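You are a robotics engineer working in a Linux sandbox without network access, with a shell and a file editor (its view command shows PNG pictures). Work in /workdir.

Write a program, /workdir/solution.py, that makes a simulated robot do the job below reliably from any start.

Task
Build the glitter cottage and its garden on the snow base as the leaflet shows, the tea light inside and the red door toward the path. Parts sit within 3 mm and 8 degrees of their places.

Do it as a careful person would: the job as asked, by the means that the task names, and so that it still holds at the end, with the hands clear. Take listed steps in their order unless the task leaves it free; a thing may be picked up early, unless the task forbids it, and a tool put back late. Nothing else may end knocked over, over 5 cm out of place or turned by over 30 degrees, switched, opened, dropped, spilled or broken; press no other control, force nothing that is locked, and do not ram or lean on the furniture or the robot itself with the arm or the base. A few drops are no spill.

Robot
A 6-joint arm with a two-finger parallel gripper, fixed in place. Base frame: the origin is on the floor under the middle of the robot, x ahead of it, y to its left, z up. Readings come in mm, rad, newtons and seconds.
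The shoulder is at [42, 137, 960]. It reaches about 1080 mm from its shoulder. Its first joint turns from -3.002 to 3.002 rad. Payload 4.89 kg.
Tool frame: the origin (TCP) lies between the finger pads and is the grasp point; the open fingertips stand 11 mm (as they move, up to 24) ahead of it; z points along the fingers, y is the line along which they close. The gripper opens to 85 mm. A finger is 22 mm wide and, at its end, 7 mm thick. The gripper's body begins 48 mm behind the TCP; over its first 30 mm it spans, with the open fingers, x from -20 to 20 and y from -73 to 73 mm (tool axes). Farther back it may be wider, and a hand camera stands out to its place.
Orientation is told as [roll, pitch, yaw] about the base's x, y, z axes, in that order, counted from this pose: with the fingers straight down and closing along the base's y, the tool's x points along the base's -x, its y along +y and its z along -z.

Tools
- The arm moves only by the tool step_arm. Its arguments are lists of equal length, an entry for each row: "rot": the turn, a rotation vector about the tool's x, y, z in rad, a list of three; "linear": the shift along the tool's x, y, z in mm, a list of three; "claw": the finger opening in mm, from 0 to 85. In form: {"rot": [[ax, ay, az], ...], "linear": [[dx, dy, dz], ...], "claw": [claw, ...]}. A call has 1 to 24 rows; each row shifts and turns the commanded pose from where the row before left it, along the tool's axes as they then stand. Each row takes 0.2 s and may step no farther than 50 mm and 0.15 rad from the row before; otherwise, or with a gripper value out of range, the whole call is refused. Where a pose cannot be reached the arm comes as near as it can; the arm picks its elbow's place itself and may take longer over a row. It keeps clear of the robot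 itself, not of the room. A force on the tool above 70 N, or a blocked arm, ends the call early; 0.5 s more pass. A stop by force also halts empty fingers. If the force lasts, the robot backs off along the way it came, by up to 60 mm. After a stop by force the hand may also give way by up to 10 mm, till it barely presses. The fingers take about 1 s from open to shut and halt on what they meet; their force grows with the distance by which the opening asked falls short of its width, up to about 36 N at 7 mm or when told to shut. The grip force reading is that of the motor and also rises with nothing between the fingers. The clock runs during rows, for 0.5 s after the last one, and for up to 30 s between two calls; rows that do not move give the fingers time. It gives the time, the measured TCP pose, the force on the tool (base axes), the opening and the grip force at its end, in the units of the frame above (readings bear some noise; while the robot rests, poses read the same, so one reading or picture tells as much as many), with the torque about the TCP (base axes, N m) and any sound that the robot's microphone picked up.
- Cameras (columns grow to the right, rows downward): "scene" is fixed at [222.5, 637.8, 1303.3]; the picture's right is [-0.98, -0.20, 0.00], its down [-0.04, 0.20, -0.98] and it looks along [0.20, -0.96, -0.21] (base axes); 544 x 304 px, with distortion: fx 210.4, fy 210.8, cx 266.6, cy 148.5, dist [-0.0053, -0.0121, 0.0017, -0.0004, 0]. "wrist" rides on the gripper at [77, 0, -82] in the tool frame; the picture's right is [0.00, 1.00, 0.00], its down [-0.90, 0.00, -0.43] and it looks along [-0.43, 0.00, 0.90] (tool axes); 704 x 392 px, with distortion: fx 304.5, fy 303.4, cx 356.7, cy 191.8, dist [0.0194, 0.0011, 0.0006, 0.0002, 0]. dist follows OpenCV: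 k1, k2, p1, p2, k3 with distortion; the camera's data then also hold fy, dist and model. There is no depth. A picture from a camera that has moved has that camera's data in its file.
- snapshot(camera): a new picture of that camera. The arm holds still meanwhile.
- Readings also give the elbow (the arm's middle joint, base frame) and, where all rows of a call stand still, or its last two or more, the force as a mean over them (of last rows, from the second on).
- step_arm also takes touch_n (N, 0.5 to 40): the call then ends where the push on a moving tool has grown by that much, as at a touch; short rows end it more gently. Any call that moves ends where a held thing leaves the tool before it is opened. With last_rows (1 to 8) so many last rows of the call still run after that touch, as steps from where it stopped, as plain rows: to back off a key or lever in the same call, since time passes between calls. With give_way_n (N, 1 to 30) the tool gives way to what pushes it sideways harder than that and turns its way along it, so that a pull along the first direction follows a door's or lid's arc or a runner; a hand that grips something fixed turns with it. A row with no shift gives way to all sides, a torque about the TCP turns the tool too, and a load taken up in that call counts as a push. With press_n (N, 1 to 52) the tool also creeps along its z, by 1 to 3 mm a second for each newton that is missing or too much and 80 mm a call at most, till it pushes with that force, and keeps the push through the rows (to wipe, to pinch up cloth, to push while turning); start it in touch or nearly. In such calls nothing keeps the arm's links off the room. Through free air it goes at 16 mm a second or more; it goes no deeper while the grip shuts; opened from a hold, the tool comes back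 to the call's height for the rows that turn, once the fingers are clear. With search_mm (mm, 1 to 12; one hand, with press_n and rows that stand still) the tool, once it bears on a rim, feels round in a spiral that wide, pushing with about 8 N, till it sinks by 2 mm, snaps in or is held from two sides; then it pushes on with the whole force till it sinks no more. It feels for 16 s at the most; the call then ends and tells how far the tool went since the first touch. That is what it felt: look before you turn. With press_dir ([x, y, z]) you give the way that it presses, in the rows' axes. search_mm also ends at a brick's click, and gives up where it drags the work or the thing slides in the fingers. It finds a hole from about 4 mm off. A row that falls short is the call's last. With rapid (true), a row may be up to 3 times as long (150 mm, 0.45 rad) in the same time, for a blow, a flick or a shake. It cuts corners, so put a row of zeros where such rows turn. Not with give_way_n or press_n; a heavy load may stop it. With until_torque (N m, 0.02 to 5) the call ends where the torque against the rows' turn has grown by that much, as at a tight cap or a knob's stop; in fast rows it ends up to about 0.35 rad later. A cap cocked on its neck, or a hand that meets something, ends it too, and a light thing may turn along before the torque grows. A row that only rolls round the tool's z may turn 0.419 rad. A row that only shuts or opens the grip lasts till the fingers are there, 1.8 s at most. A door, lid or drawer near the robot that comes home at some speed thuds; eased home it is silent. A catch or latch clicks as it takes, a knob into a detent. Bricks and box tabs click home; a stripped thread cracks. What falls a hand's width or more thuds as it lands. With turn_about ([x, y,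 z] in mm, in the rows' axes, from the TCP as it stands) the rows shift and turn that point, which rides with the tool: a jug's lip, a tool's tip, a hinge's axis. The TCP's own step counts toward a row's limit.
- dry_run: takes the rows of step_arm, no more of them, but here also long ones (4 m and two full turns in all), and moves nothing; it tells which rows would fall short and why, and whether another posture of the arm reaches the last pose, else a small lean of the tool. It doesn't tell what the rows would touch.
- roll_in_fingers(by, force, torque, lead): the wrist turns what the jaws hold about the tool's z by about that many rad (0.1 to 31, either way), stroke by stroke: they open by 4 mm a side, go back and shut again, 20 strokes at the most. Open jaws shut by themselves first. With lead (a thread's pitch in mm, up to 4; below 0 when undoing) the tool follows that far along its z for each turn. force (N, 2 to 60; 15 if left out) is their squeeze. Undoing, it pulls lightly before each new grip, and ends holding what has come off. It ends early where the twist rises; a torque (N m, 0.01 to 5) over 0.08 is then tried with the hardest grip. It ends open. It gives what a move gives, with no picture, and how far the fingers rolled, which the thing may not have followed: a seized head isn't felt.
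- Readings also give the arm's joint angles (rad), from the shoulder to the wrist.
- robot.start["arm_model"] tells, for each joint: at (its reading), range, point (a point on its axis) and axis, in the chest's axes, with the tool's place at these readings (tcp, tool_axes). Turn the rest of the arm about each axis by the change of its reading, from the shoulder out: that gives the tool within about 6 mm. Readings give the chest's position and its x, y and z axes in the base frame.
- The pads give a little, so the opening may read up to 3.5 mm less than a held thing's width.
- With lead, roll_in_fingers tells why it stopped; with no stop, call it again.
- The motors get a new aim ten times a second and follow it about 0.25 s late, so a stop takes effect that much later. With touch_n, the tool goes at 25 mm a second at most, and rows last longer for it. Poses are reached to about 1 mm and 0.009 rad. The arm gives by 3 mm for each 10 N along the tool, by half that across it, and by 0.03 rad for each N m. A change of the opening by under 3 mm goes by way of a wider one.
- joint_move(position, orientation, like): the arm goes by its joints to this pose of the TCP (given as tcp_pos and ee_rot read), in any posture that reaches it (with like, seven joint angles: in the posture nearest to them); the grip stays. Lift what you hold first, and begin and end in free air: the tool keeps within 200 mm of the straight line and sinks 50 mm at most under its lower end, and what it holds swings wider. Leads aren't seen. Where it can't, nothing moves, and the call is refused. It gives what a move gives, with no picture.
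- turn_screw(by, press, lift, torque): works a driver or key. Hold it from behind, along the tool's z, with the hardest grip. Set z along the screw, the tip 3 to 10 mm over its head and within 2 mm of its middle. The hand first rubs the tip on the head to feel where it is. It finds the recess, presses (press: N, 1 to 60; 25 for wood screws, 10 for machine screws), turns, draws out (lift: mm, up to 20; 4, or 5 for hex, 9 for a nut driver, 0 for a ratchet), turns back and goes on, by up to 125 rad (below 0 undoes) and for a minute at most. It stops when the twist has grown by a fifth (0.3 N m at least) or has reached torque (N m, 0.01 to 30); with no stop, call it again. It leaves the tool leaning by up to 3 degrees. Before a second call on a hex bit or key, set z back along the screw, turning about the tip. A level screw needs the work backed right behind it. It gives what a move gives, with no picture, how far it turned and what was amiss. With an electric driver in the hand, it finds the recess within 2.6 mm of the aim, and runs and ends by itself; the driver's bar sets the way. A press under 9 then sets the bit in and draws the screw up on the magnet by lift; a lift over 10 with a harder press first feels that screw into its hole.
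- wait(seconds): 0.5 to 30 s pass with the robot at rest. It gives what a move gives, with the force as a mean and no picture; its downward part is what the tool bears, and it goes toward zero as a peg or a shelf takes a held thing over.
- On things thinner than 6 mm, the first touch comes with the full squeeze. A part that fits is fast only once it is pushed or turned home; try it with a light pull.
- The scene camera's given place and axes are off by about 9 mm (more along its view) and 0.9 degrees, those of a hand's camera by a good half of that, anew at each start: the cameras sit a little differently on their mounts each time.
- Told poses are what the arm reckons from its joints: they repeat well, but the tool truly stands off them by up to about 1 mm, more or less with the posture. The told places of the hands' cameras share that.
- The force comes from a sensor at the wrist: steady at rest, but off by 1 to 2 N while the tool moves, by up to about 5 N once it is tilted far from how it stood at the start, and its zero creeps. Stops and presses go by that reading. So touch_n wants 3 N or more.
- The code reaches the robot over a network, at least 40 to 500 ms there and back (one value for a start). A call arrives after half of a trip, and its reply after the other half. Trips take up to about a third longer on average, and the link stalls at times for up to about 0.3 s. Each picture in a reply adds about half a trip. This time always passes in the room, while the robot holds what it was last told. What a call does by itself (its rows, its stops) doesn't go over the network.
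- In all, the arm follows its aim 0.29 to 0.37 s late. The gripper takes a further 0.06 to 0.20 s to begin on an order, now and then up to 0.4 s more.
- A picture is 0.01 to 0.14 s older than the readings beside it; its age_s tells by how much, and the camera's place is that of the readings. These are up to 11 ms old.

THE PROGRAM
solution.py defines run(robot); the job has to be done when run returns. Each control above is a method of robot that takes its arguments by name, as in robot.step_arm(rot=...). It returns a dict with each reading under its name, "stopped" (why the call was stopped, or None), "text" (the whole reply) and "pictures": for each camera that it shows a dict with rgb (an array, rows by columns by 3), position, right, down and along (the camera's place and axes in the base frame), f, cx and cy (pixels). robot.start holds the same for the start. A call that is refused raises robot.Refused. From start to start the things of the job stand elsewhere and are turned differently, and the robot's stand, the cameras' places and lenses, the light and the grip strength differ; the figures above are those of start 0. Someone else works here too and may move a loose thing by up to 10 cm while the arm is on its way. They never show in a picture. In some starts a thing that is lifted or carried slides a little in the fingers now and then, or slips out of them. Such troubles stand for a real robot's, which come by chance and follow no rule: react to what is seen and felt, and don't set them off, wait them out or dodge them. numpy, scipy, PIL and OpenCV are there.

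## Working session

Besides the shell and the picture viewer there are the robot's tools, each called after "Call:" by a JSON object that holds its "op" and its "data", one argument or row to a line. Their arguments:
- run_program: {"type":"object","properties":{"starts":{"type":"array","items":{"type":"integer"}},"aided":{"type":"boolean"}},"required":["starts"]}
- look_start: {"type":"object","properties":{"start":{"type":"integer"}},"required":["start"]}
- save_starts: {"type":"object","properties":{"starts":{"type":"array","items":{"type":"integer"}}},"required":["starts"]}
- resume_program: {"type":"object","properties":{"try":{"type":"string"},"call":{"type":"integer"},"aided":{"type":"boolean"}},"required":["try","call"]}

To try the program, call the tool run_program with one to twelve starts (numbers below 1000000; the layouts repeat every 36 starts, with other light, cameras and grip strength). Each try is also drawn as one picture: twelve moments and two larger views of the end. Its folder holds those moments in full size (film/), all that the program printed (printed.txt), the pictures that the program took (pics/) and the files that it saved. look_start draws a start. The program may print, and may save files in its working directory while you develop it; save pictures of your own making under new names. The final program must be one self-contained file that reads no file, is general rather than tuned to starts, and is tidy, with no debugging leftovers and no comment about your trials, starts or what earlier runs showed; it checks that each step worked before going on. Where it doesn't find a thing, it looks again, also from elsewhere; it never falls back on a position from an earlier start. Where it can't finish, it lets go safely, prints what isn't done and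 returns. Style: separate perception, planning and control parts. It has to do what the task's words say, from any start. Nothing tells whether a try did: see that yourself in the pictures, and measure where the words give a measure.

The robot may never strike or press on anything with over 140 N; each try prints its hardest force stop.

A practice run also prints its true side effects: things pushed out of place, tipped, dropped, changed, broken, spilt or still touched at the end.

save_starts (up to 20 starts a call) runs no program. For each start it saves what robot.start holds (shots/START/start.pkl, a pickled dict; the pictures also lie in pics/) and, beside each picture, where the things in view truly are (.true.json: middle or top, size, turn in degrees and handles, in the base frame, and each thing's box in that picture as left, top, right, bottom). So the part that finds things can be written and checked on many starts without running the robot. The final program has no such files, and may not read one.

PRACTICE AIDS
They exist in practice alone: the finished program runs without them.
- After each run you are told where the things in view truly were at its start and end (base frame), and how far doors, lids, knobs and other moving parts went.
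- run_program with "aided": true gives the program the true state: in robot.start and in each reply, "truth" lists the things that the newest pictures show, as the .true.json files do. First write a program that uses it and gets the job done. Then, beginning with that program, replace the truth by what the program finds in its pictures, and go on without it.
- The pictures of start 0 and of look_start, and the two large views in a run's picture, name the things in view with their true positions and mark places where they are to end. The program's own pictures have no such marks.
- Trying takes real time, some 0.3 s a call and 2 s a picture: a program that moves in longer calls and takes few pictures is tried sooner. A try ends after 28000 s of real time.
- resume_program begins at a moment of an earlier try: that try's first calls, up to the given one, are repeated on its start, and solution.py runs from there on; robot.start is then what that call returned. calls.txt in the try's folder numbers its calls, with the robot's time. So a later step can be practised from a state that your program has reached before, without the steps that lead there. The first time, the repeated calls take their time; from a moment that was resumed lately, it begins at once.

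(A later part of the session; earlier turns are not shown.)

```bash
cd /workdir; ls; ls src dev runs view | head -120; cat src/00_head.py; cat src/50_kin.py
```

```text
dev
pics
runs
shots
solution.py
src
start0
view
dev:
ba0.py
fine.py
fine2.py
lay.py
lib0.py
lib1.py
meas.py
meas2.py
ortho.py
poses.pkl
reach.py
sheet.py
tk.py

runs:
002_start1
004_start3
005_start3
006_start3
007_start3
008_start3
009_start3

src:
00_head.py
50_kin.py

view:
a.png
b.png
e0.png
e1.png
e10.png
e11.png
e12.png
e13.png
e2.png
e3.png
e4.png
e5.png
e6.png
e7.png
e8.png
e9.png
scene0.png
scene1.png
scene2.png
wrist0.png
wrist1.png
wrist2.png
"""Builds the glitter cottage and its garden on the snow base.

The file runs from the bottom up: geometry and the kit's measures, perception,
planning, control, and last the job itself. Lengths are in mm, angles in rad.
"""
import itertools
from dataclasses import dataclass, field

import cv2
import numpy as np
from scipy import ndimage
from scipy.optimize import least_squares
from scipy.spatial.transform import Rotation


# =============================================================================
# Geometry
# =============================================================================

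UP = np.array([0.0, 0.0, 1.0])
FINGERS_DOWN = np.diag([-1.0, 1.0, -1.0])


class Trouble(Exception):
    """A step did not work out."""


def frame(position=(0, 0, 0), rotation=None):
    """A pose as a 4 x 4 matrix."""
    pose = np.eye(4)
    pose[:3, 3] = position
    if rotation is not None:
        pose[:3, :3] = rotation
    return pose


def turn(vector):
    return Rotation.from_rotvec(vector).as_matrix()


def turn_vector(rotation):
    return Rotation.from_matrix(rotation).as_rotvec()


def upright(x, y, z, yaw=0.0):
    return frame((x, y, z), turn(UP * yaw))


def nudge(six):
    """The pose made of a shift and a rotation vector."""
    return frame(six[:3], turn(six[3:]))


def as_six(pose):
    return np.r_[pose[:3, 3], turn_vector(pose[:3, :3])]


def inverse(pose):
    return frame(-pose[:3, :3].T @ pose[:3, 3], pose[:3, :3].T)


def apply(pose, points):
    return np.asarray(points, float) @ pose[:3, :3].T + pose[:3, 3]


def shifted(pose, shift):
    return frame(pose[:3, 3] + shift, pose[:3, :3])


def raised(pose, height):
    return shifted(pose, UP * height)


def yaw_of(pose):
    return np.arctan2(pose[1, 0], pose[0, 0])


def lean_of(pose):
    return np.arccos(np.clip(pose[2, 2], -1, 1))


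def heading(angle):
    return np.array([np.cos(angle), np.sin(angle), 0.0])


def wrap(angle, period=2 * np.pi):
    return (angle + period / 2) % period - period / 2


def norm(vectors):
    return np.linalg.norm(vectors, axis=-1)


def unit(vectors):
    return vectors / np.maximum(norm(vectors), 1e-9)[..., None]


def gap_between(a, b):
    """Distance and angle between two poses."""
    return norm(a[:3, 3] - b[:3, 3]), norm(turn_vector(a[:3, :3].T @ b[:3, :3]))


def blend(a, b, share):
    rotation = a[:3, :3] @ turn(share * turn_vector(a[:3, :3].T @ b[:3, :3]))
    return frame(a[:3, 3] + share * (b[:3, 3] - a[:3, 3]), rotation)


def line_of_poses(a, b, step=40.0, turn_step=0.12):
    """Poses from just after a up to b, on a straight line."""
    distance, angle = gap_between(a, b)
    count = max(1, int(np.ceil(max(distance / step, angle / turn_step))))
    return [blend(a, b, (i + 1) / count) for i in range(count)]


def hand_rotation(yaw, pitch=0.0):
    """Fingers down, the camera looking toward yaw; pitch swings the fingers that way too."""
    return turn(UP * yaw) @ turn([0, -pitch, 0]) @ FINGERS_DOWN


def told_pose(reply):
    return frame(reply["tcp_pos"], Rotation.from_euler("xyz", reply["ee_rot"]).as_matrix() @ FINGERS_DOWN)


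# =============================================================================
# Planning
# =============================================================================

class Kinematics:
    """Closed-form kinematics of the six-joint arm, elbow up, from the robot's own model."""

    def __init__(self, start):
        model = start["arm_model"]
        points = np.array(model["point"]) + start["chest position"]
        lateral = heading(model["at"][0] + np.pi / 2)
        flat = points - np.outer((points - points[0]) @ lateral, lateral)
        self.origin = points[0]
        self.upper_arm = norm(flat[3] - flat[1])
        self.forearm = norm(flat[4] - flat[3])
        self.wrist_link = norm(flat[6] - flat[5] - np.array(model["axis"][6]) * (
            (flat[6] - flat[5]) @ model["axis"][6]))
        self.tool_length = (np.array(model["tcp"]) - model["point"][5]) @ model["axis"][6]
        self.side_offset = (points[5] - points[0]) @ lateral
        self.limits = np.array(model["range"])[[0, 1, 3, 4, 5, 6]]

    def solve(self, poses):
        """For a stack of tool poses: joint angles, spare reach, and points along the arm."""
        poses = np.asarray(poses).reshape(-1, 4, 4)
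        tool_x, tool_z = poses[:, :3, 0], poses[:, :3, 2]
        centre = poses[:, :3, 3] - self.tool_length * tool_z - self.origin
        radius = np.maximum(norm(centre[:, :2]), self.side_offset + 1)
        pan = np.arctan2(centre[:, 1], centre[:, 0]) - np.arcsin(self.side_offset / radius)
        radial = np.stack([np.cos(pan), np.sin(pan), 0 * pan], 1)
        lateral = np.cross(UP, radial)
        link = unit(np.cross(tool_z, lateral))
        wrist = centre - self.wrist_link * link - self.side_offset * lateral
        out, up = (wrist * radial).sum(1), wrist[:, 2]
        span = np.hypot(out, up)
        a, b = self.upper_arm, self.forearm
        bend = np.arccos(np.clip((span ** 2 - a * a - b * b) / (2 * a * b), -1, 1))
        lift = np.arctan2(out, up) - np.arctan2(b * np.sin(bend), a + b * np.cos(bend))
        pitch = lift + bend + np.arctan2(link[:, 2], (link * radial).sum(1))
        swing = np.arccos(np.clip((tool_z * lateral).sum(1), -1, 1))
        roll = np.arctan2((tool_x * np.cross(link, tool_z)).sum(1), -(tool_x * link).sum(1))
        joints = np.stack([pan, lift, bend, pitch, swing, roll], 1)
        elbow = a * (np.sin(lift)[:, None] * radial + np.cos(lift)[:, None] * UP)
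        links = dict(elbow=elbow + self.origin, wrist=wrist + self.origin, centre=centre + self.origin,
                     lateral=lateral, link=link)
        return joints, a + b - span, links

    def rotation(self, joints):
        pan, lift, bend, pitch, swing, roll = joints
        return (turn(UP * pan) @ turn([0, lift + bend - pitch, 0]) @ turn([np.pi / 2 - swing, 0, 0])
                @ FINGERS_DOWN @ turn(UP * roll))

    def reachable(self, poses, spare=6.0):
        joints, reach, _ = self.solve(poses)
        inside = (joints > self.limits[:, 0] + 0.06) & (joints < self.limits[:, 1] - 0.06)
        return inside.all(1) & (reach > spare)

    def sweep(self, a, b, step=40.0):
        """Poses from just after a up to b that turn the wrist the way its joints allow."""
        (first, last), _, links = self.solve([a, b])
        count = max(norm(b[:3, 3] - a[:3, 3]) / step, norm(np.diff(links["centre"], axis=0))[0] / step,
                    abs(last - first)[3:].sum() / 0.12, gap_between(a, b)[1] / 0.12, 1)
        poses = []
        for share in np.linspace(0, 1, int(np.ceil(count)) + 1)[1:-1]:
            rotation = self.rotation(first + share * (last - first))
            position = links["centre"].T @ [1 - share, share] + self.tool_length * rotation[:, 2]
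            position[2] = a[2, 3] + share * (b[2, 3] - a[2, 3])
            poses.append(frame(position, rotation))
        return poses + [b]
```

```bash
cd /workdir; cat dev/lib1.py; cat dev/ba0.py; cat dev/meas.py; cat dev/reach.py
```

```text
import pickle
CAM=np.array([77.,0,-80])
class A:
    def __init__(s,robot):
        s.r=robot; s.last=robot.start; s.aim=told_pose(s.last); s.claw=85.; s.log=[]; s.k=Kinematics(robot.start)
    @property
    def pose(s): return told_pose(s.last)
    def follow(s,poses,claw=None,**kw):
        if claw is not None: s.claw=claw
        assert s.k.reachable(poses).all(),'unreachable'
        for i in range(0,len(poses),24):
            c=poses[i:i+24]; rows=np.array([as_six(inverse(a)@b) for a,b in zip([s.aim]+c,c)])
            s.last=s.r.step_arm(rot=rows[:,3:].tolist(),linear=rows[:,:3].tolist(),claw=[s.claw]*len(c),**kw)
            if s.last['stopped']:
                print('STOP',s.last['stopped']); s.aim=s.pose
                assert 'touch_n' in kw
                break
            s.aim=c[-1]
            assert gap_between(s.aim,s.pose)[0]<15 or kw
        return s.last
    def err(s,T=None):
        T=s.aim if T is None else T
        return np.r_[s.pose[:3,3]-T[:3,3],1000*turn_vector(s.pose[:3,:3]@T[:3,:3].T)]
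    def line(s,T,step=40,hold=0,claw=None,**kw): return s.follow(line_of_poses(s.aim,T,step)+[T]*hold,claw,**kw)
    def travel(s,T,z=940,hold=1):
        z=max(z,T[2,3],s.aim[2,3]); a=raised(s.aim,z-s.aim[2,3]); b=raised(T,z-T[2,3])
        s.follow(line_of_poses(s.aim,a)+s.k.sweep(a,b)+line_of_poses(b,T)+[T]*hold)
    def cam_at(s,target,dist,yaw,tilt):
        R=hand_rotation(np.radians(yaw),np.radians(tilt-25.4))
        return frame(np.array(target)-R@np.array([-0.4285,0,0.9035])*dist-R@CAM,R)
    def snap(s,name,cam='wrist'):
        r=s.r.snapshot(camera=cam); r['arm']={k:v for k,v in s.last.items() if k not in('pictures','truth')}
        s.log.append((name,r)); return r
    def save(s): pickle.dump(s.log,open('log.pkl','wb'))
    def show(s,tag='',T=None):
        l=s.last; print(tag,'t',l['clock'],'p',l['tcp_pos'],'err',np.round(s.err(T),1),'F',l.get('mean force',l['contact_force']),'T',l['torque'],'op',l['opening'],l['finger_force'],l.get('sound',''))
import pickle,cv2,numpy as np,sys
sys.path.insert(0,'dev')
from scipy.spatial.transform import Rotation as Rot
from scipy.optimize import least_squares
from scipy.ndimage import map_coordinates
np.set_printoptions(precision=2,suppress=True,linewidth=170)
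L=pickle.load(open('runs/005_start3/log.pkl','rb'))[:14]
def proj(p,X):
    x=X[...,0]/X[...,2]; y=X[...,1]/X[...,2]; k1,k2,p1,p2,k3=p['dist']; r2=x*x+y*y; f=1+k1*r2+k2*r2*r2
    return np.stack([(x*f+2*p1*x*y+p2*(r2+2*x*x))*p['f']+p['cx'],(y*f+p1*(r2+2*y*y)+2*p2*x*y)*p['fy']+p['cy']],-1)
circ=[(0,28,18),(-85,50,9.6),(85,50,9.6),(-76,-22,9.6),(80,-20,12.6),(-31,-40,7.6)]
slots=[(0,58,45.3,1.7),(0,-2,45.3,1.7),(-58,-68,35.3,1.7),(58,-68,35.3,1.7)]
stones=[(3,-15,8,5.6),(-3,-29,8,5.6),(3,-43,8,5.6),(-3,-57,8,5.6),(3,-71,8,5.6)]
g0=np.r_[np.ravel(circ),np.ravel(slots),np.ravel(stones),110,80]
def pts(g):
    P=[];N=[];K=[]
    for c in g[:18].reshape(-1,3):
        a=np.arange(32)*np.pi/16; n=np.c_[np.cos(a),np.sin(a)]; P.append(c[:2]+c[2]*n); N.append(n); K+=[0]*32
    for x,y,a,b in g[18:34].reshape(-1,4):
        t=np.linspace(-.9,.9,16)
        for s in(-1,1):
            P.append(np.c_[x+a*t,y+s*b+0*t]); N.append(np.tile([0,s],(16,1))); P.append(np.tile([x+s*a,y],(2,1))); N.append(np.tile([s,0],(2,1))); K+=[1]*18
    for x,y,a,b in g[34:54].reshape(-1,4):
        t=np.arange(20)*np.pi/10+.1; P.append(np.c_[x+a*np.cos(t),y+b*np.sin(t)]); n=np.c_[np.cos(t)/a,np.sin(t)/b]; N.append(n/np.linalg.norm(n,axis=1)[:,None]); K+=[2]*20
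    a,b=g[54:]; t=np.linspace(-.8,.8,20)
    for s in(-1,1):
        P.append(np.c_[a*t,s*b+0*t]); N.append(np.tile([0,-s],(20,1))); P.append(np.c_[s*a+0*t,b*t]); N.append(np.tile([-s,0],(20,1))); K+=[3]*40
    P=np.vstack(P);N=np.vstack(N)
    return np.c_[P,0*P[:,0]],np.c_[N,0*P[:,0]],np.array(K)
pics=[r['pictures']['wrist'] for n,r in L]
gam=float(sys.argv[1]) if len(sys.argv)>1 else 1
gr=[255*(p['rgb'].astype('f4').mean(2)/255)**gam for p in pics]
Rb=Rot.from_euler('z',-88.4,degrees=True).as_matrix(); tb=np.array([714,-151,764.])
Rc=[Rot.from_matrix(np.array([p['right'],p['down'],p['along']]).T).as_matrix() for p in pics]
poses=np.array([np.r_[Rot.from_matrix(R.T@Rb).as_rotvec(),R.T@(tb-p['position'])] for R,p in zip(Rc,pics)])
def pj(i,pose,P): return proj(pics[i],P@Rot.from_rotvec(pose[:3]).as_matrix().T+pose[3:])
def meas(i,pose,g,w,kinds):
    P,N,K=pts(g); u=pj(i,pose,P); T=np.cross(N,[0,0,1]); t=pj(i,pose,P+T*.1)-u; n=np.c_[t[:,1],-t[:,0]]; n/=np.linalg.norm(n,axis=1)[:,None]
    n*=np.sign(((pj(i,pose,P+N*.1)-u)*n).sum(1))[:,None]
    s=np.arange(-w-1,w+1.01,.25); q=u[:,None]+s[None,:,None]*n[:,None]
    v=map_coordinates(gr[i],[q[...,1],q[...,0]],order=3,mode='nearest'); d=v[:,4:]-v[:,:-4]; s=s[2:-2]
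    k=np.clip(d.argmax(1),1,len(s)-2); j=np.arange(len(k)); a,b,c=d[j,k-1],d[j,k],d[j,k+1]
    off=s[k]+.25*np.clip(.5*(a-c)/(a-2*b+c-1e-9),-1,1)
    ok=(b>8)&(u[:,0]>8)&(u[:,0]<696)&(u[:,1]>8)&((u[:,1]<258)|((u[:,0]>245)&(u[:,0]<458)&(u[:,1]<385)))&np.isin(K,kinds)&(abs(off)<w)
    return np.where(ok)[0],(u+off[:,None]*n)[ok],n[ok],K[ok]
g=g0.copy()
for i in range(len(pics)):
    for w,kinds in((16,[0,3]),(8,[0,3]),(4,[0,2,3]),(2,[0,1,2,3])):
        idx,m,n,K=meas(i,poses[i],g,w,kinds); P=pts(g)[0][idx]
        poses[i]=least_squares(lambda x:((pj(i,x,P)-m)*n).sum(1),poses[i],loss='cauchy',f_scale=w/4).x
bias=np.zeros(4)
for it in range(3):
    M=[meas(i,poses[i],g,2,[0,1,2,3]) for i in range(len(pics))]
    def res(x):
        g=x[:56];b=x[56:60];ps=x[60:].reshape(-1,6); P=pts(g)[0]
        r=[((pj(i,ps[i],P[idx])-m)*n).sum(1)+b[K] for i,(idx,m,n,K) in enumerate(M)]
        return np.concatenate(r+[100*np.array([g[0],g[1]-28,g[4]-g[7],g[6]-g[3]-170])])
    o=least_squares(res,np.r_[g,bias,poses.ravel()],loss='cauchy',f_scale=.3,x_scale='jac',max_nfev=15); g=o.x[:56];bias=o.x[56:60];poses=o.x[60:].reshape(-1,6)
    print('mad',np.median(abs(o.fun)),len(o.fun))
print(g[:18].reshape(-1,3),g[18:34].reshape(-1,4),g[34:54].reshape(-1,4),g[54:],bias,sep='\n')
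pickle.dump(poses,open('dev/poses.pkl','wb'))
R0=np.diag([-1.,1,-1])
for mode in('cam','tcp'):
    if mode=='cam': Rs=Rc; ts=[p['position'] for p in pics]; x0=np.zeros(6)
    else:
        Rs=[Rot.from_euler('xyz',r['arm']['ee_rot']).as_matrix()@R0 for n,r in L]; ts=[np.array(r['arm']['tcp_pos']) for n,r in L]
        x0=np.r_[Rot.from_matrix(Rs[0].T@Rc[0]).as_rotvec(),77,0,-80]
    def res(x):
        Rx=Rot.from_rotvec(x[:3]).as_matrix(); RB=Rot.from_rotvec(x[6:9]).as_matrix(); out=[]
        for R,t,ps in zip(Rs,ts,poses):
            Rp=R@Rx@Rot.from_rotvec(ps[:3]).as_matrix(); tp=t+R@(x[3:6]+Rx@ps[3:]*x[12])
            out.append(np.r_[tp-x[9:12],200*Rot.from_matrix(Rp@RB.T).as_rotvec()])
        return np.ravel(out)
    o=least_squares(res,np.r_[x0,0,0,-1.54,tb,1]); print(mode,np.degrees(o.x[:3]),o.x[3:6],np.degrees(o.x[6:9]),o.x[9:12],'%.4f'%o.x[12]); print(o.fun.reshape(-1,6) if mode=='cam' else '',o.fun.reshape(-1,6).std(0))
import pickle,sys
exec(open('src/00_head.py').read())
L=pickle.load(open('runs/006_start3/log.pkl','rb')); L5=pickle.load(open('runs/005_start3/log.pkl','rb'))
X=nudge(np.r_[2.48,-3.33,3.1,np.radians([.45,-.3,-.37])])
def cam(r):
    p=r[1]['pictures']['wrist']; return p,shifted(frame(p['position'],np.array([p['right'],p['down'],p['along']]).T)@X,[0,0,1.45])
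def project(r,P):
    p,T=cam(r); Q=apply(inverse(T),P)
    x=Q[...,0]/Q[...,2]; y=Q[...,1]/Q[...,2]; k1,k2,p1,p2,k3=p['dist']; r2=x*x+y*y; f=1+k1*r2+k2*r2*r2
    return np.stack([(x*f+2*p1*x*y+p2*(r2+2*x*x))*p['f']+p['cx'],(y*f+p1*(r2+2*y*y)+2*p2*x*y)*p['fy']+p['cy']],-1)
def rect(r,o,ex,ez,w,h0,h1,s=7,gain=1.4):
    u,v=np.meshgrid(np.arange(-w,w,1/s),np.arange(h1,h0,-1/s))
    P=np.array(o)+u[...,None]*ex+v[...,None]*ez; m=project(r,P).astype('f4')
    im=cv2.remap(cam(r)[0]['rgb'][:,:,::-1],m[...,0],m[...,1],cv2.INTER_CUBIC); im=np.clip(im*gain,0,255).astype('u1'); g=im.copy()
    for k in range(-100,101,10):
        cv2.line(g,(int((k+w)*s),0),(int((k+w)*s),2000),(0,255,255)); cv2.line(g,(0,int((h1-k)*s)),(2000,int((h1-k)*s)),(0,255,255))
    im=cv2.addWeighted(im,.75,g,.25,0)
    for k in range(-100,101,10):
        cv2.putText(im,str(k),(int((k+w)*s)-8,12),0,.4,(0,255,255)); cv2.putText(im,str(k),(0,int((h1-k)*s)+4),0,.4,(0,255,255))
    return im
def ray(r,uv):
    p,T=cam(r); K=np.array([[p['f'],0,p['cx']],[0,p['fy'],p['cy']],[0,0,1]]); x=cv2.undistortPoints(np.array([[uv]],float),K,np.array(p['dist']))[0,0]
    return T[:3,3],T[:3,:3]@np.r_[x,1]
def on(r,uv,z=750): o,d=ray(r,uv); return o+d*(z-o[2])/d[2]
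if __name__=='__main__':
    ex=heading(np.radians(-96.1)); n=np.cross(UP,ex); c=np.array([665,86.8,755.])
    def plate(i,k,lean,face=-1.5): return rect(L[i],c+n*(k+face+(-1.2*0 if lean else 0)),ex,UP*np.cos(lean)+n*np.sin(lean),50,-3,103,6)
    ims=[plate(15,66-1,-.033),plate(14,-22,.033),plate(13,-110,0)]
    cv2.imwrite('view/a.png',np.hstack(ims))
import json,numpy as np
def things(s):
    T={}
    for cam in ['scene','wrist']:
        for t in json.load(open(f'/workdir/shots/{s}/pics/000_{cam}.true.json'))['things']:
            T[(t['name'],tuple(t['centre']))]=t
    return list(T.values())
if __name__=='__main__':
  B=np.array([60,0.])
  for s in range(36):
    T=things(s); o=f'{s:2d} '
    for nm in ['door gable','window gable','side wall']:
        tt=[t for t in T if t['name']==nm]
        if not tt: o+=' ---------';continue
        t=max(tt,key=lambda t:np.linalg.norm(np.array(t['centre'][:2])-B))
        p=np.array(t['centre'][:2])-B; y=np.radians(t['yaw']); n=np.array([-np.sin(y),np.cos(y)])
        o+=f' {nm[:3]} {np.linalg.norm(p):4.0f}/{abs(p@n):4.0f}'
    b=[t for t in T if t['name']=='snow base'][0]; y=np.radians(b['yaw']); R=np.array([[np.cos(y),-np.sin(y)],[np.sin(y),np.cos(y)]]); c=np.array(b['centre'][:2])-B
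    o+=f" | yaw {b['yaw']:5.0f}"
    for nm,pts,ax in [('gab',[(0,58),(0,-4)],1),('side',[(37,27),(-37,27)],0),('fen',[(55,-68),(-55,-68)],1),('tree',[(85,50),(-85,50),(-75,-25),(75,-25)],1)]:
        ps=[c+R@np.array(p) for p in pts]
        o+=f' {nm} {max(np.linalg.norm(p) for p in ps):4.0f}/{max(abs(p@R[:,ax]) for p in ps):4.0f}'
    o+=' |'
    for t in T:
        r=np.linalg.norm(np.array(t['centre'][:2])-B)
        if r>905 and t['name'].split()[-1] in('roof','light','tree','snowman','post'): o+=f" {t['name'].split()[-1]} {r:.0f}"
    print(o)
```

View /workdir/start0/pics/000_wrist.png

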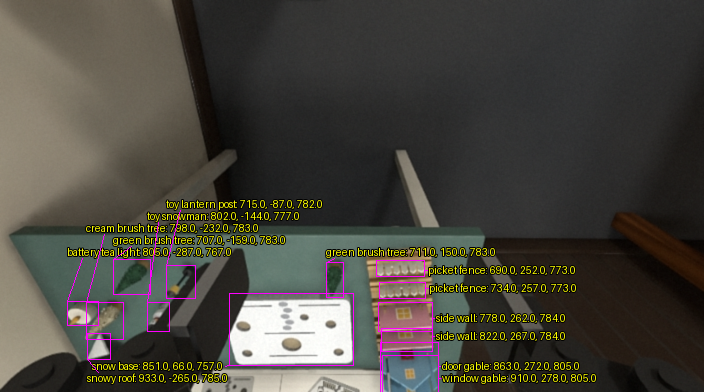

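View /workdir/start0/pics/000_scene.png

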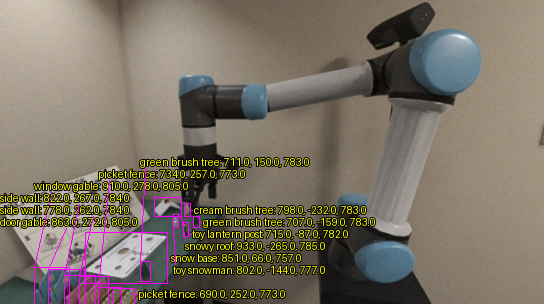

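```bash
cd /workdir; python -c "
import pickle,cv2,numpy as np
for r in ('004','005','006'):
    L=pickle.load(open(f'runs/{r}_start3/log.pkl','rb')); print(r,[(i,n) for i,(n,_) in enumerate(L)])
L=pickle.load(open('runs/006_start3/log.pkl','rb'))
ims=[list(r['pictures'].values())[0]['rgb'][:,:,::-1] for n,r in L]
ims=[i for i in ims if i.shape[1]==704]
def sheet(ims,n=3):
    while len(ims)%n: ims=ims+[ims[0]*0]
    return np.vstack([np.hstack(ims[i:i+n]) for i in range(0,len(ims),n)])
cv2.imwrite('view/s0.png',sheet(ims[:12])); cv2.imwrite('view/s1.png',sheet(ims[12:24])); 
if len(ims)>24: cv2.imwrite('view/s2.png',sheet(ims[24:36]))
"; ls runs/006_start3 runs/009_start3; cat shots/3/pics/000_wrist.true.json | head -60
```

```text
004 [(0, 'leaf0.2_-50'), (1, 'leaf0.2_-160'), (2, 'leaf0.2_-270'), (3, 'leaf0.5_-50'), (4, 'leaf0.5_-160'), (5, 'leaf0.5_-270'), (6, 'leaf0.8_-50'), (7, 'leaf0.8_-160'), (8, 'leaf0.8_-270'), (9, 'base'), (10, 'base'), (11, 'rack'), (12, 'rack'), (13, 'parts')]
005 [(0, 'base'), (1, 'base'), (2, 'base'), (3, 'base'), (4, 'base'), (5, 'base'), (6, 'base'), (7, 'base'), (8, 'base'), (9, 'base'), (10, 'base'), (11, 'base'), (12, 'base'), (13, 'base'), (14, 'snowman'), (15, 'snowman'), (16, 'snowman'), (17, 'snowman'), (18, 'snowman'), (19, 'tea'), (20, 'tea'), (21, 'tea'), (22, 'lantern'), (23, 'lantern'), (24, 'roof'), (25, 'roof'), (26, 'roof'), (27, 'trees'), (28, 'trees'), (29, 'rack'), (30, 'rack'), (31, 'rack'), (32, 'rack'), (33, 'rack'), (34, 'rack'), (35, 'rack'), (36, 'rack'), (37, 'rack'), (38, 'rack'), (39, 'closed'), (40, 'claw10'), (41, 'claw25'), (42, 'claw40'), (43, 'claw60'), (44, 'after'), (45, 'after')]
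006 [(0, 'base'), (1, 'base'), (2, 'base'), (3, 'base'), (4, 'tea'), (5, 'tea'), (6, 'lantern'), (7, 'lantern'), (8, 'roof'), (9, 'roof'), (10, 'roof'), (11, 'trees'), (12, 'trees'), (13, 'rack'), (14, 'rack'), (15, 'rack'), (16, 'rack'), (17, 'rack'), (18, 'rack'), (19, 'rack'), (20, 'rack'), (21, 'rack'), (22, 'rack'), (23, 'high'), (24, 'claw0'), (25, 'claw10'), (26, 'claw25'), (27, 'claw40'), (28, 'claw60'), (29, 'hand'), (30, 'hand'), (31, 'hand'), (32, 'hand'), (33, 'after')]
runs/006_start3:
calls.txt
film
film.png
log.pkl
pics
printed.txt
solution.py

runs/009_start3:
calls.txt
film
film.png
log.pkl
pics
printed.txt
solution.py
{"time_s": 0.0, "things": [{"name": "snow base", "centre": [714.0, -151.0, 757.0], "size": [220.0, 160.0, 14.0], "yaw": -88.0, "tilt": 0, "foot_top_z": [750.0, 764.0], "box": [51, 195, 268, 310]}, {"name": "door gable", "centre": [728.0, 80.0, 805.0], "size": [90.0, 5.0, 100.0], "yaw": -96.0, "tilt": 2, "foot_top_z": [755.0, 855.0], "box": [313, 268, 396, 331]}, {"name": "window gable", "centre": [776.0, 76.0, 805.0], "size": [90.0, 3.0, 100.0], "yaw": -96.0, "tilt": 2, "foot_top_z": [755.0, 855.0], "box": [311, 295, 390, 365]}, {"name": "side wall", "centre": [644.0, 89.0, 784.0], "size": [80.0, 3.0, 58.0], "yaw": -96.0, "tilt": 2, "foot_top_z": [755.0, 813.0], "box": [323, 206, 403, 240]}, {"name": "picket fence", "centre": [555.0, 98.0, 773.0], "size": [70.0, 3.0, 36.0], "yaw": -96.0, "tilt": 0, "foot_top_z": [755.0, 791.0], "box": [337, 130, 411, 147]}, {"name": "side wall", "centre": [687.0, 84.0, 784.0], "size": [80.0, 3.0, 58.0], "yaw": -96.0, "tilt": 2, "foot_top_z": [755.0, 813.0], "box": [321, 239, 397, 274]}, {"name": "picket fence", "centre": [599.0, 93.0, 773.0], "size": [70.0, 3.0, 36.0], "yaw": -96.0, "tilt": 0, "foot_top_z":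 [755.0, 791.0], "box": [334, 171, 403, 189]}, {"name": "snowy roof", "centre": [666.0, -350.0, 785.0], "size": [110.0, 92.0, 69.0], "yaw": -76.0, "tilt": 0, "foot_top_z": [750.0, 819.0], "box": [-14, 175, 60, 272]}, {"name": "battery tea light", "centre": [565.0, -302.0, 767.0], "size": [36.0, 36.0, 34.0], "yaw": -44.0, "tilt": 0, "foot_top_z": [750.0, 784.0], "box": [-14, 121, 11, 158]}, {"name": "green brush tree", "centre": [794.0, -449.0, 783.0], "size": [26.0, 26.0, 66.0], "yaw": -148.0, "tilt": 0, "foot_top_z": [750.0, 816.0]}, {"name": "green brush tree", "centre": [763.0, -298.0, 783.0], "size": [26.0, 26.0, 66.0], "yaw": -90.0, "tilt": 0, "foot_top_z": [750.0, 816.0], "box": [17, 277, 78, 324]}, {"name": "cream brush tree", "centre": [714.0, -471.0, 783.0], "size": [26.0, 26.0, 66.0], "yaw": -83.0, "tilt": 0, "foot_top_z": [750.0, 816.0]}, {"name": "toy snowman", "centre": [554.0, -106.0, 777.0], "size": [27.0, 27.0, 54.0], "yaw": -173.0, "tilt": 0, "foot_top_z": [750.0, 804.0], "box": [139, 117, 191, 151]}, {"name": "toy lantern post", "centre": [539.0, -420.0, 782.0], "size": [15.0, 15.0, 64.0], "yaw": -93.0, "tilt": 0, "foot_top_z": [750.0, 814.0]}, {"name": "slotted drying rack", "centre": [665.0, 87.0, 758.0], "size": [100.0, 250.0, 16.0], "yaw": -96.0, "tilt": 0, "foot_top_z": [750.0, 766.0], "box": [314, 113, 424, 307]}, {"name": "cottage leaflet", "centre": [909.0, -160.0, 883.0], "size": [420.0, 193.0, 265.0], "yaw": -90.0, "tilt": 0, "foot_top_z": [750.0, 1015.0], "box": [-17, 310, 337, 399]}]}
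```

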